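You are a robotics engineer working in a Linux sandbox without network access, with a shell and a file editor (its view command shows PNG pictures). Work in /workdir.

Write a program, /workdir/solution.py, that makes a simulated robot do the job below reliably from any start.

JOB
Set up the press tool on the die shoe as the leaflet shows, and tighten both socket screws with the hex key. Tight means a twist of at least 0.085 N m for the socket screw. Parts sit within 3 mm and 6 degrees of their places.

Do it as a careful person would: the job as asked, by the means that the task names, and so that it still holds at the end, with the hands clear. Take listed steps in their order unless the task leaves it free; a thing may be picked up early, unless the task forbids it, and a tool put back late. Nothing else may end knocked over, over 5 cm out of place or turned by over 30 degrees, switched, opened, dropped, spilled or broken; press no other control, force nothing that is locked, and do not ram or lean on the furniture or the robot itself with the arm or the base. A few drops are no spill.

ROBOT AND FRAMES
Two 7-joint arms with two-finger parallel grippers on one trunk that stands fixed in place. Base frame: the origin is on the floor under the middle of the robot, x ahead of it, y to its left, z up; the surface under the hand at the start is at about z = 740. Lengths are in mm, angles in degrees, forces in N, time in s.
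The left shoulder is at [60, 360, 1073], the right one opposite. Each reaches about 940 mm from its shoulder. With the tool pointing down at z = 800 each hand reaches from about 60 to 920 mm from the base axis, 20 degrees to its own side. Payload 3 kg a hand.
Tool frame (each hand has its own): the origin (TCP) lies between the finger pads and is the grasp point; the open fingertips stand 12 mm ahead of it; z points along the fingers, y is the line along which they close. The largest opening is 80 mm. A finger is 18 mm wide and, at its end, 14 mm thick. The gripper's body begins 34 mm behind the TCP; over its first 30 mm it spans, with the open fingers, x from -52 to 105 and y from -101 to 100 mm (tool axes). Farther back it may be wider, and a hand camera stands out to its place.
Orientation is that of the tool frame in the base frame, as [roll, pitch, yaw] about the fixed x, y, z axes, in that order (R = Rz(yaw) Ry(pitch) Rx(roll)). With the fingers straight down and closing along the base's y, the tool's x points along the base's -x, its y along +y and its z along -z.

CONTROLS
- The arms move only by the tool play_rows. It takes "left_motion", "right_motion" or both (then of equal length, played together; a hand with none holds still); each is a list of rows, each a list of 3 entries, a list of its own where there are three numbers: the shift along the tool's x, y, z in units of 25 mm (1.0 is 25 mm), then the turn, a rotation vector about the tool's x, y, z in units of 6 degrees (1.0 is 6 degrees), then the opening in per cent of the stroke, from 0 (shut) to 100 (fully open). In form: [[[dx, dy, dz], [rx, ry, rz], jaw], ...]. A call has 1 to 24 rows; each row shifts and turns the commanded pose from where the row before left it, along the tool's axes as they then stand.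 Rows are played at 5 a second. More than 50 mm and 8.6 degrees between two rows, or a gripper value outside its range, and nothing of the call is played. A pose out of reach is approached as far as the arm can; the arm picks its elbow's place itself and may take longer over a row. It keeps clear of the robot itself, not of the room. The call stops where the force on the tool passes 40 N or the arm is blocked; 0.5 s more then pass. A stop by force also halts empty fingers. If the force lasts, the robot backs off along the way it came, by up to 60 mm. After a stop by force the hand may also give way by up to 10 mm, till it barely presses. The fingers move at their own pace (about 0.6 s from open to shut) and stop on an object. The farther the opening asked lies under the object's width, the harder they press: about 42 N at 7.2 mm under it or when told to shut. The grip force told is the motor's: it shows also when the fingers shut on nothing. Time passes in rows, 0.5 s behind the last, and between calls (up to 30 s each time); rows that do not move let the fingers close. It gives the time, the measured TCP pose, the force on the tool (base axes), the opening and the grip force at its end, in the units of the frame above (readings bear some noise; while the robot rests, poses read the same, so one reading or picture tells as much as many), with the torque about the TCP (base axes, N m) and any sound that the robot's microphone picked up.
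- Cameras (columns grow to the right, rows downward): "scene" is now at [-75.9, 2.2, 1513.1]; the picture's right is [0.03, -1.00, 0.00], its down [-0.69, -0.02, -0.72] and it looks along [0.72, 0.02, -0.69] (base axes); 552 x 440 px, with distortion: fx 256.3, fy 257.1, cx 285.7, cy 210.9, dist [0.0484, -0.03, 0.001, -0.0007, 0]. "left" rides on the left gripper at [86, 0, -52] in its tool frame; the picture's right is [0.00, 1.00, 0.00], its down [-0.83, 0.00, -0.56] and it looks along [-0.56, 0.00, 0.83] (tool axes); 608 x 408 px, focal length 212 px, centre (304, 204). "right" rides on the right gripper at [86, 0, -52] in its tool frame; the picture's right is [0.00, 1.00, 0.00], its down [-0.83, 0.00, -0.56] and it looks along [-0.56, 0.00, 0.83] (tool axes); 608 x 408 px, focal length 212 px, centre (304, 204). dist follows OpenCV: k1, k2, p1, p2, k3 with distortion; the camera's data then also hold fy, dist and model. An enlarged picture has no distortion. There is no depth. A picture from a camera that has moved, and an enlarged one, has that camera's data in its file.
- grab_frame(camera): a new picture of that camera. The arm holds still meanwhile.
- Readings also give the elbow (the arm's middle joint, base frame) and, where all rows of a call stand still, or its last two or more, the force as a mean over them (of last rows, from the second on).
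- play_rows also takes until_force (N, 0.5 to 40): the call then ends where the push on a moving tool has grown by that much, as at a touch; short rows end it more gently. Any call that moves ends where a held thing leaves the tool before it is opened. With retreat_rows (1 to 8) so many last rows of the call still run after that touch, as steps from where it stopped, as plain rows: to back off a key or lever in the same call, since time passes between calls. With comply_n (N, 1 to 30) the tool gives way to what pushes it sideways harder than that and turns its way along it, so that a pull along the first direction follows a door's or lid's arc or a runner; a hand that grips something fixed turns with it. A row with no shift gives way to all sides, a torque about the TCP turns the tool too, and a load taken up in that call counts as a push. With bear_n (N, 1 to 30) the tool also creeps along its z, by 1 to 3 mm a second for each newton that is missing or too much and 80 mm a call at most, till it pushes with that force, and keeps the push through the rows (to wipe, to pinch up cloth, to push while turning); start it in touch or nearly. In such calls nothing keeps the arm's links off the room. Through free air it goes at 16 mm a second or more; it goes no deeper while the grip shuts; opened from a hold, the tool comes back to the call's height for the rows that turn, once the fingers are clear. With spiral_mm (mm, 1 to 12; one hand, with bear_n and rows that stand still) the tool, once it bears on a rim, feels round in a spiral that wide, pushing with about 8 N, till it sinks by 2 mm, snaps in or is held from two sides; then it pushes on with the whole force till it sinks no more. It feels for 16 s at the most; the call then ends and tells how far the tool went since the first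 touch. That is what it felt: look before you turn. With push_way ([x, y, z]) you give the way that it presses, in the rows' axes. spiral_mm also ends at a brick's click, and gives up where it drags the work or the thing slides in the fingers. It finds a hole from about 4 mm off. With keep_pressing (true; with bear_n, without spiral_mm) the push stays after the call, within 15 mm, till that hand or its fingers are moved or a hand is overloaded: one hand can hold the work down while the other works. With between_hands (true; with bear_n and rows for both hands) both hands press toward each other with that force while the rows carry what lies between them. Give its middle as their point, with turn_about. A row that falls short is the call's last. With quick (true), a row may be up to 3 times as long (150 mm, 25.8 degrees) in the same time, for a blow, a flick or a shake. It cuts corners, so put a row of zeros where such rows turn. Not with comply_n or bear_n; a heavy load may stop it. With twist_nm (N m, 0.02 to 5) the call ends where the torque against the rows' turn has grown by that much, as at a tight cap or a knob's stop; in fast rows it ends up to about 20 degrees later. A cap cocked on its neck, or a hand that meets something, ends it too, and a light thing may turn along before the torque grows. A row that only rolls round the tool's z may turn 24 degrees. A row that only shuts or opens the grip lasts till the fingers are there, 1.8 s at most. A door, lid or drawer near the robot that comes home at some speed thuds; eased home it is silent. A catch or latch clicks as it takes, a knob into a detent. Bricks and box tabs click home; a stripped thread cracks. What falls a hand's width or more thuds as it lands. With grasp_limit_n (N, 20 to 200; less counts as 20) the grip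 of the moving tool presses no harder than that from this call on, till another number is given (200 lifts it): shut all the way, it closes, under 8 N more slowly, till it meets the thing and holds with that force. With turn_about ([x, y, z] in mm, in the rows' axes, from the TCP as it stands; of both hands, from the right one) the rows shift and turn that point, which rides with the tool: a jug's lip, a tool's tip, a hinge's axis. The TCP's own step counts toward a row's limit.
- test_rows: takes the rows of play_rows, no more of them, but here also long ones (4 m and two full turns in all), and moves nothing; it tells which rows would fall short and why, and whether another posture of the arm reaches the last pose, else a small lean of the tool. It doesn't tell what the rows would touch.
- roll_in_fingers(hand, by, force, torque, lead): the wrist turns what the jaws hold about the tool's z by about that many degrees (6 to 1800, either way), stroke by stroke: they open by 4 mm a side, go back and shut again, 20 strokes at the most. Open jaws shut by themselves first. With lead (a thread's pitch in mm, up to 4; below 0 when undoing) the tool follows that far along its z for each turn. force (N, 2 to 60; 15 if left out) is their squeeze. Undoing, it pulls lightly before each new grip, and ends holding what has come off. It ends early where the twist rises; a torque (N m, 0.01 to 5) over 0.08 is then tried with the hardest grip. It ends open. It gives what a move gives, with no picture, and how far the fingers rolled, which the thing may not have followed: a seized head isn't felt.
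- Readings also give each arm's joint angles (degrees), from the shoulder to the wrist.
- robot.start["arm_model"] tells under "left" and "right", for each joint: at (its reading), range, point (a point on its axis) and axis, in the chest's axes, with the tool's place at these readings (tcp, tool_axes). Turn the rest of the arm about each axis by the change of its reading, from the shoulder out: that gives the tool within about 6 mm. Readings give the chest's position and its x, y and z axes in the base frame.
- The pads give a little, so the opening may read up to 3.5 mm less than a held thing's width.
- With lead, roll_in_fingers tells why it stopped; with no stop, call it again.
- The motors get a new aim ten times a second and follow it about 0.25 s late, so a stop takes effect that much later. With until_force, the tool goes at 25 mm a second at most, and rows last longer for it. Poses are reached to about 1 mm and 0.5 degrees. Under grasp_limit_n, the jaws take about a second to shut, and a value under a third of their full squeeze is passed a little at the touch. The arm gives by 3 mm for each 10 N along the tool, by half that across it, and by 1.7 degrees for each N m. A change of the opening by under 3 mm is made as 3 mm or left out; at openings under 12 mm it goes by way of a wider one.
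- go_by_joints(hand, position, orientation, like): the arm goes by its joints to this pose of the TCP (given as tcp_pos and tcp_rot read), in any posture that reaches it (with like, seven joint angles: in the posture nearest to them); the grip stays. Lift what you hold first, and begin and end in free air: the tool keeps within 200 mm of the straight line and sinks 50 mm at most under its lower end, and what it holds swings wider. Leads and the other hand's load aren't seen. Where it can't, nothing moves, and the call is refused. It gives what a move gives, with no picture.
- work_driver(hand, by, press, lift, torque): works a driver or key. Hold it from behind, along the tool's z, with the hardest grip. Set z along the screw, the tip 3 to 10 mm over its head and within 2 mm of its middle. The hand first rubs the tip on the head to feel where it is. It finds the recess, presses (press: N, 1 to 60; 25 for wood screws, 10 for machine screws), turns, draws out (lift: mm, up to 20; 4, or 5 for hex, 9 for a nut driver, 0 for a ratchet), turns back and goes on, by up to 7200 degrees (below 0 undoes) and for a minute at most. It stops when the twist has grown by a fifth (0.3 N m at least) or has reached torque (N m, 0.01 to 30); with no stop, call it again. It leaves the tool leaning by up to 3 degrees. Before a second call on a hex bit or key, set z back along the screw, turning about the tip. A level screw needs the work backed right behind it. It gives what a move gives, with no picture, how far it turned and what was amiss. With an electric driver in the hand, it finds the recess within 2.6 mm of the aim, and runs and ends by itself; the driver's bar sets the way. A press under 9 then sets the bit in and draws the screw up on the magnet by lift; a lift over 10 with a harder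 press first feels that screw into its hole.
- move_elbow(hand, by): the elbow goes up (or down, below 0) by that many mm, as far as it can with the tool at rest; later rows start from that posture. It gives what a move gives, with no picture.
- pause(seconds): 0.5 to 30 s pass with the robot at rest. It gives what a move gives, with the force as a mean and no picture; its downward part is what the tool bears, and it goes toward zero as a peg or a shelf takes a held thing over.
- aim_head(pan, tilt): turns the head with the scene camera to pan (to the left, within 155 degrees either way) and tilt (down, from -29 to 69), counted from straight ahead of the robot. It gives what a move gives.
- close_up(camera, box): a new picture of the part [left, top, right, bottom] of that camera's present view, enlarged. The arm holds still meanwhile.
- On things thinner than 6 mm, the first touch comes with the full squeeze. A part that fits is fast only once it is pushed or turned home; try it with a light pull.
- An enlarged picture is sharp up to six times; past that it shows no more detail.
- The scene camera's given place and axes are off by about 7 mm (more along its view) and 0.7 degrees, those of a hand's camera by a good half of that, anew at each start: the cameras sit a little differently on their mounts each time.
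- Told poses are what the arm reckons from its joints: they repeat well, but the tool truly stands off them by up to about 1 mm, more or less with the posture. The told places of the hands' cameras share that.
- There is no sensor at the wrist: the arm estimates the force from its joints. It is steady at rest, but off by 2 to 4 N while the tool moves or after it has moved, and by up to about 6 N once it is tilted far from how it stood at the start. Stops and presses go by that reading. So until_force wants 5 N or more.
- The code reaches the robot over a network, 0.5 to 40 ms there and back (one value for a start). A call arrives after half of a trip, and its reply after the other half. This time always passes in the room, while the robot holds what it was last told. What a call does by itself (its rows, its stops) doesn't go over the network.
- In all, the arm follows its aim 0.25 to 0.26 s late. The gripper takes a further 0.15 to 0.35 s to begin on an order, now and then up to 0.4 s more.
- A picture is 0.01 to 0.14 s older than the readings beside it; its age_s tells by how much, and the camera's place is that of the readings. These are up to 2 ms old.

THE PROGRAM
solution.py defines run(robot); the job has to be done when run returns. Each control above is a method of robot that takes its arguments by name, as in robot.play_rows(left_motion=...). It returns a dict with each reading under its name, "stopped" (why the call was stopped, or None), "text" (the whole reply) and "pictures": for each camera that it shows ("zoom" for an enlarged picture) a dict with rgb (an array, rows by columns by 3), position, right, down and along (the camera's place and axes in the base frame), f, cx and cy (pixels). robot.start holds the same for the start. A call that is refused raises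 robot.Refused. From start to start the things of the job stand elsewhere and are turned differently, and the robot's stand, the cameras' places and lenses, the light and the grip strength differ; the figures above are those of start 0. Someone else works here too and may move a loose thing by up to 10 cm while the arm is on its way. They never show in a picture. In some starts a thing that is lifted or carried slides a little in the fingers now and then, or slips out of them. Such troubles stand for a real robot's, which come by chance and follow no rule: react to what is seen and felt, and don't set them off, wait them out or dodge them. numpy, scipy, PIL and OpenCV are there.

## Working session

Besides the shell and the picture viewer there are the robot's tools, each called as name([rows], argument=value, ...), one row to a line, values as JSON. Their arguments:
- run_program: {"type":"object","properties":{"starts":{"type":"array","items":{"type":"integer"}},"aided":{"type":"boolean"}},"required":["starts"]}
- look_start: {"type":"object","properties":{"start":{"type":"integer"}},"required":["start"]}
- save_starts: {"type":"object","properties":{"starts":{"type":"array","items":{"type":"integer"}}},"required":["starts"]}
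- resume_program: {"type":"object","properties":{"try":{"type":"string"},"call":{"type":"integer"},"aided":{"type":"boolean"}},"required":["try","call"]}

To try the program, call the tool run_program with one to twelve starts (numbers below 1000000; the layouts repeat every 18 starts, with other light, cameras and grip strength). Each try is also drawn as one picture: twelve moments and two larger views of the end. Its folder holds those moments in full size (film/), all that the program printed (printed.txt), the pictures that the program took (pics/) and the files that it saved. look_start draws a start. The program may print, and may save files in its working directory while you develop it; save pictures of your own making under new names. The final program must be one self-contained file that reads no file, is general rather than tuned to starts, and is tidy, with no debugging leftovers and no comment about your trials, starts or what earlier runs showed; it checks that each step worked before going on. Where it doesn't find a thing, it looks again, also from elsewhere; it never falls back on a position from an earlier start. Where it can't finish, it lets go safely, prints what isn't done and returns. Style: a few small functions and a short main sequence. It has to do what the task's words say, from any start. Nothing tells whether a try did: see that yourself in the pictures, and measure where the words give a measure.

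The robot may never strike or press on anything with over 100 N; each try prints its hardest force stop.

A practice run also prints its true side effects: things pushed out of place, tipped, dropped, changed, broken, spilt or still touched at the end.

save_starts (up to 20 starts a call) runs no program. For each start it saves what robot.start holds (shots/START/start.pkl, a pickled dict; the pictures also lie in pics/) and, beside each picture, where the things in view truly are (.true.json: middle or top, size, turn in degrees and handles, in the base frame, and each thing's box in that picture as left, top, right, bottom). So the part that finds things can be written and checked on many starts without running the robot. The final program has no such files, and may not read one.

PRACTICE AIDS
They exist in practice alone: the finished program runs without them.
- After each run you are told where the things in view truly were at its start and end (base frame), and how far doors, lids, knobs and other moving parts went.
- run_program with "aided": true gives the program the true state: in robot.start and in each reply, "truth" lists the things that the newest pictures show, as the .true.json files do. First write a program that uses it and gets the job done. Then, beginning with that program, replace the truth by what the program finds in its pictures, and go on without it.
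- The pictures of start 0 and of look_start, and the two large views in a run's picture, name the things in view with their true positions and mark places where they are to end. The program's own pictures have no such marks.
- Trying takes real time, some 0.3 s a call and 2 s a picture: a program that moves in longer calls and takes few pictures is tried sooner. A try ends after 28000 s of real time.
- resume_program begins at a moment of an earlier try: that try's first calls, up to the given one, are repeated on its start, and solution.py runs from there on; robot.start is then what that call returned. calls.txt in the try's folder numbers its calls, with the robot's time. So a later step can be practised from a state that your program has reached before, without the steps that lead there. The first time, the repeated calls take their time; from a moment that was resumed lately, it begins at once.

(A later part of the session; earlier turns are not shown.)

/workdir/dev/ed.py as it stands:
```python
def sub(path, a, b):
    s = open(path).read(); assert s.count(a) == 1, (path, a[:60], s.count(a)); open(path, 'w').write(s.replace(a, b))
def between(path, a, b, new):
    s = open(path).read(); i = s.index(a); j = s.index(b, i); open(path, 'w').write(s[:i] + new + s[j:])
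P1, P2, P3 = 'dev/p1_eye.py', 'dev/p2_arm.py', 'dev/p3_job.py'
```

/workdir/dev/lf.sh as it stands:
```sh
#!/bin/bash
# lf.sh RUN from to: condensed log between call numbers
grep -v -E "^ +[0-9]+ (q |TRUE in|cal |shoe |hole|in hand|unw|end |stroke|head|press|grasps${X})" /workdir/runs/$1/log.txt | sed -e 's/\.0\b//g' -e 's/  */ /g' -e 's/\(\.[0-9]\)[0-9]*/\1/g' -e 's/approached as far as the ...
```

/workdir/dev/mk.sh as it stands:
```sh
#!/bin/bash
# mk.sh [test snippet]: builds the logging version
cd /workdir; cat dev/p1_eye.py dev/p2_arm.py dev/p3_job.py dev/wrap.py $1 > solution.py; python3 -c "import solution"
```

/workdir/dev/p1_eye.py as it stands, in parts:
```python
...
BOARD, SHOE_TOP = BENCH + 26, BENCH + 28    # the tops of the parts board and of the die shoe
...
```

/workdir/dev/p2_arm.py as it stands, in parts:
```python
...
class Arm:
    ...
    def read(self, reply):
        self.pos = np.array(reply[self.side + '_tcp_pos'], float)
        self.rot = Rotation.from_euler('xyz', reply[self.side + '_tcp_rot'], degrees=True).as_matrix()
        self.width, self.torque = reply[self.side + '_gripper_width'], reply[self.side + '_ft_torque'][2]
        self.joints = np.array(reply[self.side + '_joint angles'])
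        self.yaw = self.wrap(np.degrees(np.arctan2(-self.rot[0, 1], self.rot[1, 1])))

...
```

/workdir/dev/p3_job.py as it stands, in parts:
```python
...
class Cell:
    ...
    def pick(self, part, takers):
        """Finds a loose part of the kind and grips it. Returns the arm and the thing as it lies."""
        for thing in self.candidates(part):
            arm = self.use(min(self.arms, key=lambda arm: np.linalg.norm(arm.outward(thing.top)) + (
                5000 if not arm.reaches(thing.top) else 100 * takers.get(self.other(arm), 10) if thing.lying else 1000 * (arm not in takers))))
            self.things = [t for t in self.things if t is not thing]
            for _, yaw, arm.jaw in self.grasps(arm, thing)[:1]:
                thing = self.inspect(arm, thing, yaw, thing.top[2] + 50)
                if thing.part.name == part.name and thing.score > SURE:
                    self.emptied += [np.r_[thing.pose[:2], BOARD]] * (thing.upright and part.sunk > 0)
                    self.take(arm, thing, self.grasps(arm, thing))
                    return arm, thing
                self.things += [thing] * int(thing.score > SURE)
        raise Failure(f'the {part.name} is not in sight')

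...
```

run_program(starts=[22,19], aided=true)

```text
start 22: the program ran to its end; ended at 252 s after 108 calls; force stops 0; side effects: none; picture: runs/045_start22/film.png
truly, at the start (base frame, mm): large die button middle [444.0, -333.0, 778.0], turned -13.0 degrees; large punch middle [511.0, -358.0, 771.0], turned -90.0 degrees; small die button middle [584.0, -241.0, 778.0], turned 180.0 degrees; small punch middle [511.0, -248.0, 771.0], turned -90.0 degrees; small die button middle [550.0, -386.0, 778.0], turned -50.0 degrees; small punch middle [511.0, -303.0, 771.0], turned -90.0 degrees; guide pillar middle [667.0, -303.0, 800.0], turned -90.0 degrees; die spring middle [630.0, -267.0, 781.0], turned 94.0 degrees; guide pillar middle [667.0, -358.0, 800.0], turned -90.0 degrees; die spring middle [622.0, -361.0, 781.0], turned 95.0 degrees; stripper plate middle [553.0, 160.0, 764.0], turned -90.0 degrees; punch plate middle [468.0, 160.0, 767.0], turned -90.0 degrees; shank plate middle [638.0, 160.0, 778.0], turned -90.0 degrees; socket screw middle [589.0, -358.0, 766.0], turned -90.0 degrees; socket screw middle [589.0, -413.0, 766.0], turned -90.0 degrees; press tool leaflet middle [812.0, -5.0, 873.0], turned -87.0 degrees
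truly, at the end (base frame, mm): large die button middle [444.0, -333.0, 778.0], turned -13.0 degrees; large punch middle [511.0, -358.0, 771.0], turned -90.0 degrees; small die button middle [533.0, -313.0, 778.0], turned -105.0 degrees; small punch middle [511.0, -248.0, 771.0], turned -90.0 degrees; small die button middle [443.0, -201.0, 749.0], turned 92.0 degrees; small punch middle [511.0, -303.0, 771.0], turned -90.0 degrees; guide pillar middle [667.0, -303.0, 800.0], turned -90.0 degrees; gauge pin middle [433.0, -413.0, 764.0], turned -90.0 degrees; die spring middle [630.0, -267.0, 781.0], turned 94.0 degrees; guide pillar middle [667.0, -358.0, 800.0], turned -90.0 degrees; die spring middle [622.0, -361.0, 781.0], turned 95.0 degrees; stripper plate middle [553.0, 160.0, 764.0], turned -90.0 degrees; punch plate middle [468.0, 160.0, 767.0], turned -90.0 degrees; shank plate middle [638.0, 160.0, 778.0], turned -90.0 degrees; socket screw middle [589.0, -358.0, 766.0], turned -90.0 degrees; socket screw middle [589.0, -413.0, 766.0], turned -90.0 degrees
small die button: HARNESS board; looking again
Traceback (most recent call last):
TypeError: can't multiply sequence by non-int of type 'numpy.bool'
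END 108 252.3 {'play_rows': 130, 'close_up': 23, 'go_by_joints': 1} 209

start 19: the program ran to its end; ended at 211 s after 90 calls; force stops 0; side effects: none; picture: runs/045_start19/film.png
truly, at the start (base frame, mm): large die button middle [703.0, -201.0, 778.0], turned -107.0 degrees; large punch middle [611.0, -258.0, 771.0], turned -90.0 degrees; small die button middle [659.0, -207.0, 778.0], turned 1.0 degrees; small punch middle [611.0, -148.0, 771.0], turned -90.0 degrees; small die button middle [519.0, -241.0, 778.0], turned -94.0 degrees; small punch middle [611.0, -203.0, 771.0], turned -90.0 degrees; guide pillar middle [767.0, -203.0, 800.0], turned -90.0 degrees; gauge pin middle [533.0, -313.0, 764.0], turned -90.0 degrees; die spring middle [543.0, -191.0, 781.0], turned -88.0 degrees; guide pillar middle [767.0, -258.0, 800.0], turned -90.0 degrees; gauge pin middle [611.0, -313.0, 764.0], turned -90.0 degrees; die spring middle [651.0, -282.0, 781.0], turned 3.0 degrees; stripper plate middle [653.0, 260.0, 764.0], turned -90.0 degrees; punch plate middle [568.0, 260.0, 767.0], turned -90.0 degrees; shank plate middle [738.0, 260.0, 778.0], turned -90.0 degrees; socket screw middle [689.0, -258.0, 766.0], turned -90.0 degrees
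truly, at the end (base frame, mm): large die button middle [703.0, -201.0, 778.0], turned -107.0 degrees; large punch middle [611.0, -258.0, 771.0], turned -90.0 degrees; small die button middle [634.0, 2.0, 749.0], turned -1.0 degrees; small punch middle [611.0, -148.0, 771.0], turned -90.0 degrees; small die button middle [519.0, -241.0, 778.0], turned -94.0 degrees; small punch middle [611.0, -203.0, 771.0], turned -90.0 degrees; guide pillar middle [767.0, -203.0, 800.0], turned -90.0 degrees; gauge pin middle [533.0, -313.0, 764.0], turned -90.0 degrees; die spring middle [543.0, -191.0, 781.0], turned -88.0 degrees; guide pillar middle [767.0, -258.0, 800.0], turned -90.0 degrees; gauge pin middle [611.0, -313.0, 764.0], turned -90.0 degrees; die spring middle [651.0, -282.0, 781.0], turned 3.0 degrees; stripper plate middle [653.0, 260.0, 764.0], turned -90.0 degrees; punch plate middle [568.0, 260.0, 767.0], turned -90.0 degrees; shank plate middle [738.0, 260.0, 778.0], turned -90.0 degrees; socket screw middle [689.0, -258.0, 766.0], turned -90.0 degrees
small die button: HARNESS front; looking again
Traceback (most recent call last):
TypeError: can't multiply sequence by non-int of type 'numpy.bool'
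END 90 210.7 {'play_rows': 112, 'close_up': 20} 177
```

```bash
cd /workdir; cat > /tmp/edit3.py <<'EOF'
exec(open('dev/ed.py').read())
sub(P3, "                    self.emptied += [np.r_[thing.pose[:2], BOARD]] * (thing.upright and part.sunk > 0)\n", "                    if thing.upright and part.sunk:\n                        self.emptied.append(np.r_[thing.pose[:2], BOARD])\n")
EOF
python3 /tmp/edit3.py; dev/mk.sh dev/t20.py
```

```text
(no output)
```

run_program(starts=[22,19], aided=true)

```text
start 22: the program ran to its end; ended at 4670 s after 2047 calls; force stops 1, the hardest at 40 N; side effects: none; picture: runs/046_start22/film.png
truly, at the start (base frame, mm): large die button middle [444.0, -333.0, 778.0], turned -13.0 degrees; large punch middle [511.0, -358.0, 771.0], turned -90.0 degrees; small die button middle [584.0, -241.0, 778.0], turned 180.0 degrees; small punch middle [511.0, -248.0, 771.0], turned -90.0 degrees; small die button middle [550.0, -386.0, 778.0], turned -50.0 degrees; small punch middle [511.0, -303.0, 771.0], turned -90.0 degrees; guide pillar middle [667.0, -303.0, 800.0], turned -90.0 degrees; die spring middle [630.0, -267.0, 781.0], turned 94.0 degrees; guide pillar middle [667.0, -358.0, 800.0], turned -90.0 degrees; die spring middle [622.0, -361.0, 781.0], turned 95.0 degrees; stripper plate middle [553.0, 160.0, 764.0], turned -90.0 degrees; punch plate middle [468.0, 160.0, 767.0], turned -90.0 degrees; shank plate middle [638.0, 160.0, 778.0], turned -90.0 degrees; socket screw middle [589.0, -358.0, 766.0], turned -90.0 degrees; socket screw middle [589.0, -413.0, 766.0], turned -90.0 degrees; press tool leaflet middle [812.0, -5.0, 873.0], turned -87.0 degrees
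truly, at the end (base frame, mm): large die button middle [588.0, -80.0, 766.0], turned -97.0 degrees; large punch middle [589.0, -79.0, 806.0], turned -102.0 degrees; small die button middle [588.0, -54.0, 766.0], turned 164.0 degrees; small punch middle [588.0, -54.0, 806.0], turned -79.0 degrees; small die button middle [588.0, -106.0, 766.0], turned -73.0 degrees; small punch middle [618.0, 42.0, 746.0], turned -164.0 degrees; guide pillar middle [588.0, -138.0, 800.0], turned -146.0 degrees; die spring middle [588.0, -138.0, 798.0], turned 91.0 degrees; guide pillar middle [588.0, -22.0, 800.0], turned -101.0 degrees; die spring middle [588.0, -22.0, 798.0], turned 72.0 degrees; stripper plate middle [588.0, -80.0, 780.0], turned -90.0 degrees; punch plate middle [588.0, -79.0, 818.0], turned -90.0 degrees; shank plate middle [589.0, -80.0, 848.0], turned -90.0 degrees; socket screw middle [588.0, -38.0, 836.0], turned -17.0 degrees; socket screw middle [589.0, -120.0, 838.0], turned 48.0 degrees; press tool leaflet middle [812.0, -5.0, 873.0], turned -87.0 degrees
small die button: HARNESS board; looking again
large die button: HARNESS front; looking again
gauge pin: HARNESS board; looking again
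gauge pin: HARNESS left; looking again
guide pillar: HARNESS board; looking again
guide pillar: the fingers meet something beside the guide pillar; looking again
guide pillar: the fingers did not get the guide pillar; looking again
guide pillar: it slipped out of the fingers; looking again
guide pillar: HARNESS left; looking again
guide pillar: the fingers meet something beside the guide pillar; looking again
die spring: HARNESS board; looking again
small punch: HARNESS left; looking again
small punch: the fingers meet something beside the small punch; looking again
small punch: the fingers meet something beside the small punch; looking again
small punch: the fingers meet something beside the small punch; looking again
small punch: the fingers meet something beside the small punch; looking again
small punch: the fingers meet something beside the small punch; looking again
small punch: the fingers meet something beside the small punch; looking again
FAILED small punch HARNESS cap
large punch: HARNESS gap; looking again
large punch: the fingers meet something beside the large punch; looking again
large punch: the fingers meet something beside the large punch; looking again
shank plate: it slipped out of the fingers; looking again
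socket screw: HARNESS board; looking again
socket screw: HARNESS left; looking again
FAILED socket screw HARNESS cap
E

start 19: the program ran to its end; ended at 4569 s after 1976 calls; force stops 0; side effects: pt pillar1 on the floor; picture: runs/046_start19/film.png
truly, at the start (base frame, mm): large die button middle [703.0, -201.0, 778.0], turned -107.0 degrees; large punch middle [611.0, -258.0, 771.0], turned -90.0 degrees; small die button middle [659.0, -207.0, 778.0], turned 1.0 degrees; small punch middle [611.0, -148.0, 771.0], turned -90.0 degrees; small die button middle [519.0, -241.0, 778.0], turned -94.0 degrees; small punch middle [611.0, -203.0, 771.0], turned -90.0 degrees; guide pillar middle [767.0, -203.0, 800.0], turned -90.0 degrees; gauge pin middle [533.0, -313.0, 764.0], turned -90.0 degrees; die spring middle [543.0, -191.0, 781.0], turned -88.0 degrees; guide pillar middle [767.0, -258.0, 800.0], turned -90.0 degrees; gauge pin middle [611.0, -313.0, 764.0], turned -90.0 degrees; die spring middle [651.0, -282.0, 781.0], turned 3.0 degrees; stripper plate middle [653.0, 260.0, 764.0], turned -90.0 degrees; punch plate middle [568.0, 260.0, 767.0], turned -90.0 degrees; shank plate middle [738.0, 260.0, 778.0], turned -90.0 degrees; socket screw middle [689.0, -258.0, 766.0], turned -90.0 degrees
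truly, at the end (base frame, mm): large die button middle [688.0, 20.0, 766.0], turned -15.0 degrees; large punch middle [692.0, 20.0, 806.0], turned 84.0 degrees; small die button middle [688.0, -6.0, 766.0], turned 126.0 degrees; small punch middle [694.0, -5.0, 806.0], turned 101.0 degrees; small punch middle [690.0, 47.0, 806.0], turned 140.0 degrees; guide pillar middle [687.0, 78.0, 800.0], turned -123.0 degrees; die spring middle [694.0, -37.0, 798.0], turned 163.0 degrees; guide pillar middle [244.0, 30.0, 6.0], turned -26.0 degrees; die spring middle [687.0, 78.0, 798.0], turned 2.0 degrees; stripper plate middle [691.0, 20.0, 781.0], turned -86.0 degrees; punch plate middle [693.0, 21.0, 818.0], turned -84.0 degrees; shank plate middle [697.0, 22.0, 848.0], turned -80.0 degrees; socket screw middle [737.0, -94.0, 744.0], turned -94.0 degrees; socket screw middle [689.0, 61.0, 836.0], turned 136.0 degrees; t-handle hex key middle [767.0, -313.0, 796.0], turned 0.0 degrees; spindle washer middle [538.0, 460.0, 763.0], turned -90.0 degrees
small die button: HARNESS front; looking again
small die button: the right arm did not get to [ 680. -101.  902.]; looking again
gauge pin: HARNESS front; looking again
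gauge pin: HARNESS gap; looking again
guide pillar: HARNESS gap; looking again
guide pillar: the fingers meet something beside the guide pillar; looking again
guide pillar: the fingers meet something beside the guide pillar; looking again
guide pillar: it slipped out of the fingers; looking again
guide pillar: HARNESS front; looking again
guide pillar: the fingers meet something beside the guide pillar; looking again
FAILED guide pillar HARNESS cap
die spring: the right arm did not get to [618.  28. 902.]; looking again
die spring: the right arm did not get to [ 681. -100.  902.]; looking again
small punch: HARNESS front0; looking again
small punch: HARNESS gap; looking again
large punch: HARNESS board; looking again
socket screw: HARNESS front0; looking again
socket screw: HARNESS gap; looking again
socket screw: the fingers meet something beside the socket screw; looking again
socket screw: the fingers meet something beside the socket screw; looking again
socket screw: the fingers meet something beside the socket screw; looking again
FAILED socket screw HARNESS cap
END 1976 4568.6 {'play_rows': 2862, 'close_up': 268, 'go_by_joints': 17} 4386
```

```bash
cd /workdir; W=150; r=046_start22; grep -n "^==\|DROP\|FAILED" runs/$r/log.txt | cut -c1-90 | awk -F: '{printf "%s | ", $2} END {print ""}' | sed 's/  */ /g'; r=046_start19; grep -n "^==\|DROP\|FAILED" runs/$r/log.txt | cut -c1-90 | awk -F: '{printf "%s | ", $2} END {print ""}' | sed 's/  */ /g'
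```

```text
== 61 t 133.9 ('small die button', 0, 26) | 73 DROP board [-165.55 -128.42 -2.64] | == 160 t 364.8 ('small die button', 0, -26) | == 202 t 433.5 ('large die button', 0, 0) | 214 DROP front [-58.19 -39.2 -1.58] | == 404 t 1008.7 ('gauge pin', 40, 45) | 420 DROP board [-166.05 -132.16 -18.79] | == 496 t 1194.5 ('gauge pin', 40, -45) | 512 DROP left [-24.26 122.33 -11.56] | == 605 t 1418.2 ('guide pillar', 0, 58) | 622 DROP board [-166.64 -130.4 -23.55] | == 663 t 1537.5 ('guide pillar', 0, -58) | 816 DROP left [-24.55 121.97 -21.92] | == 924 t 2274.2 ('stripper plate', 0, 0) | == 949 t 2314.9 ('die spring', 0, 58) | 963 DROP board [-165.15 -125.81 -6. ] | == 1039 t 2509.1 ('die spring', 0, -58) | == 1064 t 2546.4 ('punch plate', 0, 0) | == 1090 t 2585.6 ('small punch', 0, 26) | 1105 DROP left [-24.96 122.65 22.42] | == 1212 t 2853.4 ('small punch', 0, -26) | FAILED small punch HARNESS cap | == 1473 t 3492.9 ('large punch', 0, 0) | 1488 DROP gap [ -24.24 -121. 22.84] | == 1638 t 3839.2 ('shank plate', 0, 0) | == 1693 t 3919.0 ('socket screw', 0, 41) | 1707 DROP board [-165.69 -130.69 -7.55] | == 1784 t 4098.6 ('socket screw', 0, -41) | 1799 DROP left [-23.92 121.98 50.54] | FAILED socket screw HARNESS cap | 
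== 59 t 131.2 ('small die button', 0, 26) | 71 DROP front [-55.03 -40.94 -1.56] | == 119 t 255.3 ('small die button', 0, -26) | 222 DROP gap [ -25.23 -121.26 97.92] | == 321 t 764.4 ('large die button', 0, 0) | == 361 t 830.6 ('gauge pin', 40, 45) | 374 DROP front [-51.19 -39.4 -15.35] | == 453 t 1017.8 ('gauge pin', 40, -45) | 479 DROP gap [ -24.81 -120.31 -10.72] | == 560 t 1243.7 ('guide pillar', 0, 58) | 574 DROP gap [ -24.26 -119.81 -23.24] | == 723 t 1677.5 ('guide pillar', 0, -58) | 740 DROP front [-53.3 -40.92 -24.73] | FAILED guide pillar HARNESS cap | == 985 t 2549.4 ('stripper plate', 0, 0) | == 1009 t 2587.6 ('die spring', 0, 58) | 1027 DROP front0 [-90.38 7.24 87.89] | == 1077 t 2702.1 ('die spring', 0, -58) | 1153 DROP gap [ -26.99 -120.88 91.53] | == 1265 t 3135.3 ('punch plate', 0, 0) | == 1315 t 3240.5 ('small punch', 0, 26) | 1330 DROP front0 [-105.15 9.34 -0.42] | == 1385 t 3369.7 ('small punch', 0, -26) | 1397 DROP gap [ -24.02 -120.16 -9.83] | == 1479 t 3554.1 ('large punch', 0, 0) | 1492 DROP board [-163.76 -129.19 -24.25] | == 1586 t 3757.8 ('shank plate', 0, 0) | == 1613 t 3797.1 ('socket screw', 0, 41) | 1629 DROP front0 [-84.86 8.26 99.9 ] | == 1714 t 3982.3 ('socket screw', 0, -41) | 1728 DROP gap [ -27.55 -122.59 96.81] | FAILED socket screw HARNESS cap | 
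```

```bash
cd /workdir; W=140 X="|carry|placed|tap|TRUTH" dev/lf.sh 046_start22 622 850 | head -60
```

```text
 622 DROP board [-166.6 -130.4 -23.5]
guide pillar: HARNESS board; looking again
 633 survey [ 456.4 -214.4 791. ] [([667, -358, 800, 0, 90], 0.5), ([539, -166, 760, 447, -11], 0.2)] 14
 637 inspect [ 539.1 -165.6 760.3 446.9 -11.4] [('guide pillar', [536.1, -163.7, 768.3, 809.9, 0], 0.2)]
 643 inspect [ 666.5 -358.1 800.0 0. 90. ] [('guide pillar', [666.8, -358.2, 800.5, 0, 90], 0.6)]
 643 grasp right [ 666.8 -358.2 849.5] 90 26
 645 short -0.3
== 663 t 1537.5 ('guide pillar', 0, -58)
 671 survey [ 548.2 -314.4 791. ] [([587, -176, 743, 180, 0], 0.3)] 12
 675 inspect [ 587.3 -176.4 742.8 180.0 0.3] [('guide pillar', [589.2, -180.2, 736.5, 359.7, 0], 0.1)]
 684 survey [549.3 -79.4 791. ] [([496, 48, 747, 174, 1], 0.3)] 12
 689 inspect [495.8 47.6 747.2 174.3 0.6] [('guide pillar', [490.1, 48.1, 747.2, 354.2, 0], 0.2)]
 697 survey [550.4 160.5 791. ] [([491, 60, 748, 355, 0], 0.3)] 12
 702 inspect [490.9 60.1 747.8 354.5 0.2] [('guide pillar', [490.5, 58.6, 746.1, 354.2, 0], 0.5)]
 702 grasp left [536.8 53.8 752.7 ] 354.1 16
 704 short 11.9
 705 grasp left [530.3 54.5 752.7 ] 354.1 16
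 707 short 12
 708 grasp left [535.6 50.7 752.7 ] 324.1 30.5
 711 short 11.9
 712 grasp left [523.8 55.1 752.7 ] 354.1 16
 714 short 11.8
 715 drag [-44.7 4.5 0. ] [490.5 58.5 764.0] 444.1
guide pillar: the fingers meet something beside the guide pillar; looking again
 730 survey [449.3 59.3 791. ] [([454, 60, 748, 356, -2], 0.4), ([422, 123, 751, 270, 0], 0.3), ([348, -49, 742, 269, -1], 0.2), ([601, -19,
 737 inspect [454.4 59.9 747.6 355.9 -2.1] [('guide pillar', [454.3, 57.7, 746.9, 537.5, 0], 0.4)]
 737 grasp left [409.5 55.0 752.7 ] 582.4 52.9
 741 short 0.4
 742 STOP stopped in row 1 (left hand): the held thing left the tool; the commanded pose is now the measured one 
guide pillar: the fingers did not get the guide pillar; looking again
 754 survey [409.5 55.3 791. ] [([601, -19, 820, 0, 90], 0.2), ([473, 57, 746, 352, 2], 0.4), ([423, 123, 753, 90, 5], 0.2), ([578, -12, 820
 759 inspect [472.8 56.7 745.7 351.9 1.5 ] [('guide pillar', [472.5, 57.5, 745.5, 352.9, 0], 0.4)]
 759 grasp left [427.6 58.4 752.7 ] 397.9 52.9
 762 short -0
 763 STOP stopped in row 1 (left hand): the force on the tool passed its limit at 40 N (the readings are from after the stop); the commanded
 764 STOP stopped in row 7 (left hand): the held thing left the tool; the commanded pose is now the measured one 
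guide pillar: it slipped out of the fingers; looking again
 775 survey [427.6 58.3 791. ] [([534, -36, 754, 275, 10], 0.3), ([489, 18, 746, 5, -0], 0.3), ([441, 125, 759, 90, 2], 0.2), ([589, -34, 81
 780 inspect [533.7 -36.4 754.4 275.1 10.0] [('guide pillar', [534.6, -37.6, 758.4, 269.8, 0], 0.2)]
 790 inspect [488.9 17.9 746.4 4.9 -0.2] [('guide pillar', [489.5, 21.2, 747.6, 4.5, 0], 0.3)]
 790 grasp left [489.4 21.2 752.7 ] 4.5 26
 793 short -0
 804 inspect [438.1 -79.8 928. 0. 90. ] [('guide pillar', [437.9, -80.5, 927.8, 0, 90], 0.4)]
 804 grasp right [437.9 -80.5 976.8] 90 26
 806 short 0.2
 816 DROP left [-24.5 121.9 -21.9]
guide pillar: HARNESS left; looking again
 830 survey [568.1 41.9 791. ] [([630, 43, 746, 1, 1], 0.4), ([577, -16, 817, 0, 90], 0.2)] 13
 836 inspect [630.4 43.0 746.3 0.7 0.9] [('guide pillar', [630.4, 43.8, 745.7, 1.7, 0], 0.4)]
 836 grasp left [636.6 45.6 752.7 ] 16.7 32.3
 839 short 29.2
 840 grasp left [636.6 45.6 752.7 ] 16.7 22.3
 843 short 27.9
 844 grasp left [630.3 43.7 752.7 ] 31.7 30.5
 847 short 27.9
 848 grasp left [584.6 45.6 752.7 ] -28.2 34.5
```

```bash
cd /workdir; W=140 X="|carry|placed|tap" dev/lf.sh 046_start19 574 860 | head -70
```

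```text
 574 DROP gap [ -24.2 -119.8 -23.2]
guide pillar: HARNESS gap; looking again
 585 survey [667.9 -99.7 791. ] [([768, -257, 800, 0, 90], 0.6), ([722, -99, 745, -0, 3], 0.4), ([643, -65, 747, 92, 4], 0.2), ([768, -237, 
 585 TRUTH {(723, -101, 746, -92, 90), (767, -258, 800, -90, 0)}
 591 inspect [722.1 -99.1 745.1 -0.1 2.9 ] [('guide pillar', [722.3, -98.5, 748.8, -1.3, 0], 0.4)]
 591 grasp right [755.8 -99.3 752.7 ] -1.3 16
 594 short 25.6
 595 grasp right [682.3 -97.5 752.7 ] -1.3 16
 598 short 27.5
 599 grasp right [688.8 -97.7 752.7 ] -1.3 16
 602 short 27.9
 603 grasp right [675.8 -97.4 752.7 ] -1.3 16
 606 short 27.9
 607 drag [-69.9 1.6 0. ] [722.3 -98.5 766.8] 88.6
guide pillar: the fingers meet something beside the guide pillar; looking again
 624 survey [655.6 -97.5 791. ] [([768, -257, 800, 0, 90], 0.6), ([768, -237, 804, 90, -48], 0.2), ([655, -104, 744, 358, -2], 0.4), ([642, 
 624 TRUTH {(654, -104, 746, -92, 90), (767, -258, 800, -90, 0)}
 629 inspect [ 654.6 -103.7 744.1 358.4 -1.7] [('guide pillar', [653.9, -101.8, 747.4, 359.1, 1.8], 0.4)]
 629 grasp right [608.3 -97.8 752.7 ] 329.1 30.5
 631 short 25.5
 632 grasp right [609.3 -96.4 752.7 ] 314.1 42.9
 634 short 25.5
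 636 grasp right [ 693.8 -102.3 752.7 ] 359.1 16
 638 short 27.7
 639 grasp right [ 687.3 -102.2 752.7 ] 359.1 16
 641 short 27.5
 642 drag [-99.9 1.5 0. ] [ 653.8 -101.7 765.3] 269.1
guide pillar: the fingers meet something beside the guide pillar; looking again
 657 survey [ 555.7 -100.2 791. ] [([768, -257, 800, 0, 90], 0.6), ([768, -237, 804, 90, -48], 0.2), ([556, -103, 744, -1, -2], 0.4), ([376,
 657 TRUTH {(767, -258, 800, -90, 0), (556, -103, 746, -92, 90)}
 662 inspect [ 555.9 -102.6 744.2 -0.8 -1.6] [('guide pillar', [555.5, -100, 748.9, -1.3, 0], 0.4)]
 662 grasp right [511.0 -94.3 752.7 ] -46.2 52.9
 665 short -0.3
 668 STOP stopped in row 2 (right hand): the held thing left the tool; the commanded pose is now the measured one 
guide pillar: it slipped out of the fingers; looking again
 679 survey [511.1 -91.8 791. ] [([768, -257, 800, 0, 90], 0.6), ([768, -237, 804, 90, -48], 0.2), ([577, -27, 745, 2, 3], 0.3)] 16
 679 TRUTH {(767, -258, 800, -90, 0), (577, -30, 746, 91, 90)}
 686 inspect [576.8 -26.8 745.3 1.9 3.1] [('guide pillar', [576.9, -27.4, 748.9, 361.6, 0], 0.4)]
 686 grasp right [576.9 -27.4 752.7 ] 361.6 26
 689 short -0.4
 699 inspect [537.9 19.3 928. 0. 90. ] [('guide pillar', [538.8, 21.2, 927.6, 0, 90], 0.4)]
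 699 grasp left [538.8 21.2 976.6] -90 26
 701 short 0.1
== 723 t 1677.5 ('guide pillar', 0, -58)
 732 inspect [ 767.5 -257.1 799.7 0. 90. ] [('guide pillar', [767.2, -257.2, 800.4, 0, 90], 0.6)]
 732 grasp right [ 767.2 -257.1 849.4 ] 90 26
 734 short -0.1
 740 DROP front [-53.3 -40.9 -24.7]
guide pillar: HARNESS front; looking again
 752 survey [639.5 15. 791. ] [([768, -237, 804, 90, -48], 0.2)] 13
 752 TRUTH {(688, 78, 800, -126, 0), (244, 30, 6, -26, 90)}
 757 inspect [ 768.3 -236.5 803.8 89.9 -47.9] [('guide pillar', [768.2, -232.9, 799.5, 91.8, -49.6], 0.1)]
 767 survey [ 651.4 -214.9 791. ] [([697, -77, 745, 361, -0], 0.3)] 14
 767 TRUTH {(688, 78, 800, -126, 0), (244, 30, 6, -26, 90)}
 772 inspect [697.3 -77.1 745.2 360.7 -0.4] [('guide pillar', [697.8, -82.4, 745.8, 540.3, 0], 0.3)]
 780 survey [649.9 20.0 791. ] [] 13
 780 TRUTH {(688, 78, 800, -126, 0), (244, 30, 6, -26, 90)}
 790 survey [648.4 260.0 791. ] [([697, 121, 743, 352, -3], 0.2)] 14
 790 TRUTH {(688, 78, 800, -126, 0), (244, 30, 6, -26, 90)}
 795 inspect [697.4 120.7 742.6 351.5 -3.1] [('guide pillar', [699.9, 116.6, 746.2, 539.9, 0], 0.1)]
 806 survey [ 508.7 -110.8 791. ] [([641, -25, 746, 100, 3], 0.2)] 14
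 806 TRUTH {(688, 78, 800, -126, 0), (244, 30, 6, -26, 90)}
 810 inspect [640.7 -25.2 745.6 100.1 3.1] [('guide pillar', [642.7, -29.5, 744.9, 270.5, 0], 0.2)]
 821 survey [507.1 149.1 791. ] [([548, 225, 756, 90, 0], 0.2), ([680, 87, 822, 0, 90], 0.2)] 15
 821 TRUTH {(688, 78, 800, -126, 0), (244, 30, 6, -26, 90)}
 826 inspect [548.4 225.3 755.9 90.2 0.1] [('guide pillar', [546.1, 225, 750, 270.1, 0], 0.4)]
 826 grasp left [546.2 178.4 758.9] 270.1 26
 829 short 25.5
 830 grasp left [546.2 178.4 758.9] 270.1 16
 832 short 25.7
```

```bash
cd /workdir; W=130 X="|carry|placed|tap|short" dev/lf.sh 046_start22 1105 1330 | head -48; echo; W=130 X="|carry|placed|tap|short" dev/lf.sh 046_start22 1799 1860 | head
```

```text
 1105 DROP left [-24.9 122.6 22.4]
small punch: HARNESS left; looking again
 1120 survey [568.1 43.4 791. ] [([510, -248, 771, 0, 90], 0.4), ([616, 41, 746, -1, 1], 0.3)] 7
 1120 TRUTH {(511, -248, 771, -90, 0), (617, 42, 746, -163, 87)}
 1124 inspect [616.1 41.2 746.1 -0.8 1.3] [('small punch', [616.6, 41.5, 746, -1.6, 4.1], 0.4)]
 1124 grasp left [616.6 41.5 752.7 ] 13.4 23.3
 1127 grasp left [620.9 45.6 752.7 ] 43.4 54.3
 1130 grasp left [620.9 45.6 752.7 ] 43.4 44.3
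 1134 grasp left [621.8 44.3 752.7 ] 28.4 41.7
 1137 drag [-69.9 1.9 0. ] [616.5 37.5 764.5] -91.5
small punch: the fingers meet something beside the small punch; looking again
 1152 survey [545.9 39.8 791. ] [([510, -248, 771, 0, 90], 0.4), ([616, 41, 745, -1, 3], 0.3)] 7
 1152 TRUTH {(511, -248, 771, -90, 0), (617, 42, 746, -163, 87)}
 1156 inspect [616.3 41.4 745.3 -0.6 2.8] [('small punch', [616.5, 41.5, 745.5, -1.4, 4.1], 0.4)]
 1156 grasp left [616.4 41.5 752.7 ] 13.6 23.3
 1160 grasp left [620.8 45.6 752.7 ] 223.6 54.3
 1164 grasp left [620.8 45.6 752.7 ] 223.6 44.3
 1167 grasp left [621.7 44.3 752.7 ] 28.6 41.7
 1171 drag [-69.9 1.6 0. ] [616.3 37.5 764.0] -91.3
small punch: the fingers meet something beside the small punch; looking again
 1186 survey [545.4 39.3 791. ] [([510, -248, 771, 0, 90], 0.4)] 6
 1186 TRUTH {(511, -248, 771, -90, 0), (617, 42, 746, -163, 87)}
 1193 inspect [ 510.4 -248.0 771.1 0. 90. ] [('small punch', [510.6, -248, 770.7, 0, 90], 0.4)]
 1193 grasp right [ 510.5 -248.0 800.7] 90 27
== 1212 t 2853.4 ('small punch', 0, -26)
 1220 survey [ 548.2 -314.4 791. ] [] 5
 1220 TRUTH {(617, 42, 746, -163, 87), (587, -53, 806, -75, 0)}
 1229 survey [549.3 -79.4 791. ] [([617, 36, 742, 0, -3], 0.2)] 6
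 1229 TRUTH {(617, 42, 746, -163, 87), (587, -53, 806, -75, 0)}
 1236 inspect [616.7 36.4 741.7 0.1 -3.0] [('small punch', [616.5, 41.7, 744.4, -1.5, 4.1], 0.5)]
 1236 grasp left [616.4 41.6 752.7 ] 13.5 23.3
 1240 grasp left [620.8 45.8 752.7 ] 223.5 54.3
 1245 grasp left [620.8 45.8 752.7 ] 223.5 44.3
 1249 grasp left [621.7 44.5 752.7 ] 28.5 41.7
 1254 drag [-69.9 1.8 0. ] [616.3 37.6 762.8] -91.4
small punch: the fingers meet something beside the small punch; looking again
 1269 survey [545.5 39.4 791. ] [([617, 41, 745, -1, 4], 0.3)] 6
 1269 TRUTH {(617, 42, 746, -163, 87), (587, -53, 806, -75, 0)}
 1273 inspect [616.6 41.3 744.8 -1.1 4.1] [('small punch', [616.7, 41.4, 745.2, -1.5, 4.1], 0.4)]
 1273 grasp left [616.6 41.3 752.7 ] 13.4 23.3
 1277 grasp left [621. 45.5 752.7 ] 223.4 54.3
 1281 grasp left [621. 45.5 752.7 ] 223.4 44.3
 1284 grasp left [621.9 44.2 752.7 ] 28.4 41.7
 1288 drag [-69.9 1.8 0. ] [616.5 37.3 763.6] -91.5
small punch: the fingers meet something beside the small punch; looking again
 1304 survey [548.5 38.7 791. ] [] 5
 1304 TRUTH {(617, 42, 746, -163, 87), (587, -54, 806, -74, 0)}
 1313 survey [ 548.2 -314.4 791. ] [] 5

 1799 DROP left [-23.9 121.9 50.5]
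socket screw: HARNESS left; looking again
 1815 survey [568.1 42.5 791. ] [([545, 31, 743, 339, 4], 0.2)] 2
 1815 TRUTH {(545, 32, 744, 81, 84), (588, -38, 836, -17, 0)}
 1820 inspect [544.6 31.2 743.2 338.8 4.3] [('socket screw', [544.5, 31.3, 743.7, 339, 5.2], 0.2)]
 1831 survey [ 548.2 -314.4 791. ] [] 1
 1831 TRUTH {(545, 32, 744, 81, 84), (588, -38, 836, -17, 0)}
 1840 survey [549.3 -79.4 791. ] [([607, 30, 759, 422, -65], 0.2), ([539, 31, 757, 320, 59], 0.2)] 3
 1840 TRUTH {(545, 32, 744, 81, 84), (588, -38, 836, -17, 0)}
 1847 inspect [607.4 29.7 758.5 421.5 -64.9] [('socket screw', [610.8, 28.1, 757.1, 605, 5.2], 0.0)]
```

```bash
cd /workdir; W=130 X="|carry|placed|tap|short" dev/lf.sh 046_start22 214 380 | head -34; echo;  grep -B6 "did not get to" runs/046_start19/log.txt | sed 's/  */ /g' | cut -c1-210 | head -24
```

```text
 214 DROP front [-58.1 -39.2 -1.5]
large die button: HARNESS front; looking again
 226 survey [531. -99.5 791. ] [([589, -81, 778, 159, -73], 0.3), ([526, -98, 757, 178, -1], 0.2)] 19
 226 TRUTH {(530, -98, 751, -4, 90)}
 230 inspect [589.4 -80.8 778.4 159.4 -73.4] [('large die button', [592.6, -80, 769.9, 154.2, 0], 0.1)]
 234 inspect [525.9 -98.4 756.8 178.3 -0.5] [('large die button', [523.2, -97.3, 760.4, 354.8, 0], 0.2)]
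 243 survey [ 548.2 -314.4 791. ] [] 16
 243 TRUTH {(530, -98, 751, -4, 90)}
 254 survey [549.3 -79.4 791. ] [([590, -80, 778, 180, -71], 0.3), ([531, -99, 751, 0, 90], 0.2)] 18
 254 TRUTH {(530, -98, 751, -4, 90)}
 260 inspect [589.9 -79.9 778.1 179.8 -70.8] [('large die button', [589.2, -78.9, 767.1, 373.6, 0], 0.1)]
 265 inspect [530.6 -99.4 750.8 0. 90. ] [('large die button', [523.4, -99.1, 755, 0, 90], 0.1)]
 275 survey [550.4 160.5 791. ] [] 16
 275 TRUTH {(530, -98, 751, -4, 90)}
 284 survey [ 406.7 -208.7 791. ] [([525, -100, 760, 537, -23], 0.3)] 17
 284 TRUTH {(530, -98, 751, -4, 90)}
 288 inspect [524.6 -99.9 760.3 537.4 -22.6] [('large die button', [523.4, -97.3, 760.2, 715.2, 0], 0.2)]
 299 survey [407.9 51.2 791. ] [] 16
 299 TRUTH {(530, -98, 751, -4, 90)}
 311 survey [ 405.5 -468.7 791. ] [] 16
 311 TRUTH {(530, -98, 751, -4, 90)}
 320 survey [507.6 -19.2 791. ] [([525, -98, 758, 354, 3], 0.2), ([588, -78, 780, 230, -73], 0.2)] 19
 320 TRUTH {(530, -98, 751, -4, 90)}
 325 inspect [524.7 -98.4 757.6 354.1 3.3] [('large die button', [522.7, -97.1, 759.1, 536.5, -16.8], 0.3)]
 325 grasp right [525.9 -97.3 763.9] 536.5 36
 334 set down [445.3 -79.2 751.9]
 347 survey [445.3 -79.2 791. ] [([457, -79, 752, 90, -0], 0.4), ([587, -81, 780, 147, -87], 0.2)] 19
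 347 TRUTH {(458, -79, 751, 180, 90)}
 351 inspect [456.8 -79.1 752.2 89.6 -0.0] [('large die button', [457.2, -78.7, 751, 89.7, 0], 0.3)]
 351 grasp right [457.1 -85.2 754.0] 89.6 36
 365 inspect [437.3 -78.9 928. 0. 90. ] [('large die button', [438.8, -80, 928, 0, 90], 0.4)]
 365 grasp left [438.7 -80.0 944.4] -90 36

 221 SHORT , approached as far as the arm can: row 7 (row 7: the arm is stretched; short by 3.0 mm and 7.0 degrees)
 222 SHORT , approached as far as the arm can: row 2 (row 2: the arm is stretched; short by 5.0 mm and 1.0 degrees)
 222 DROP gap [ -25.23 -121.26 97.92]
 224 SHORT , approached as far as the arm can: row 1 (row 1: the arm is stretched; short by 7.0 mm and 4.0 degrees)
 225 SHORT , approached as far as the arm can: row 1 (row 1: the arm is stretched; short by 7.0 mm and 4.0 degrees)
 226 SHORT , approached as far as the arm can: row 1 (row 1: the arm is stretched; short by 7.0 mm and 4.0 degrees)
small die button: the right arm did not get to [ 680. -101. 902.]; looking again
--
 1026 SHORT , approached as far as the arm can: row 1 (row 1: the arm is stretched; short by 5.0 mm and 6.0 degrees)
 1027 SHORT , approached as far as the arm can: row 4 (row 4: the arm is stretched; short by 5.0 mm and 0.0 degrees)
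 1027 DROP front0 [-90.38 7.24 87.89]
 1029 SHORT , approached as far as the arm can: row 1 (row 1: the arm is stretched; short by 19.0 mm and 5.0 degrees)
 1030 SHORT , approached as far as the arm can: row 1 (row 1: the arm is stretched; short by 19.0 mm and 5.0 degrees)
 1031 SHORT , approached as far as the arm can: row 1 (row 1: the arm is stretched; short by 17.0 mm and 4.0 degrees)
die spring: the right arm did not get to [618. 28. 902.]; looking again
--
 1152 SHORT , approached as far as the arm can: row 7 (row 7: the arm is stretched; short by 4.0 mm and 7.0 degrees)
 1153 SHORT , approached as far as the arm can: row 3 (row 3: the arm is stretched; short by 6.0 mm and 1.0 degrees)
 1153 DROP gap [ -26.99 -120.88 91.53]
 1155 SHORT , approached as far as the arm can: row 1 (row 1: the arm is stretched; short by 7.0 mm and 3.0 degrees)
 1156 SHORT , approached as far as the arm can: row 1 (row 1: the arm is stretched; short by 8.0 mm and 4.0 degrees)
 1157 SHORT , approached as far as the arm can: row 1 (row 1: the arm is stretched; short by 8.0 mm and 4.0 degrees)
die spring: the right arm did not get to [ 681. -100. 902.]; looking again
```

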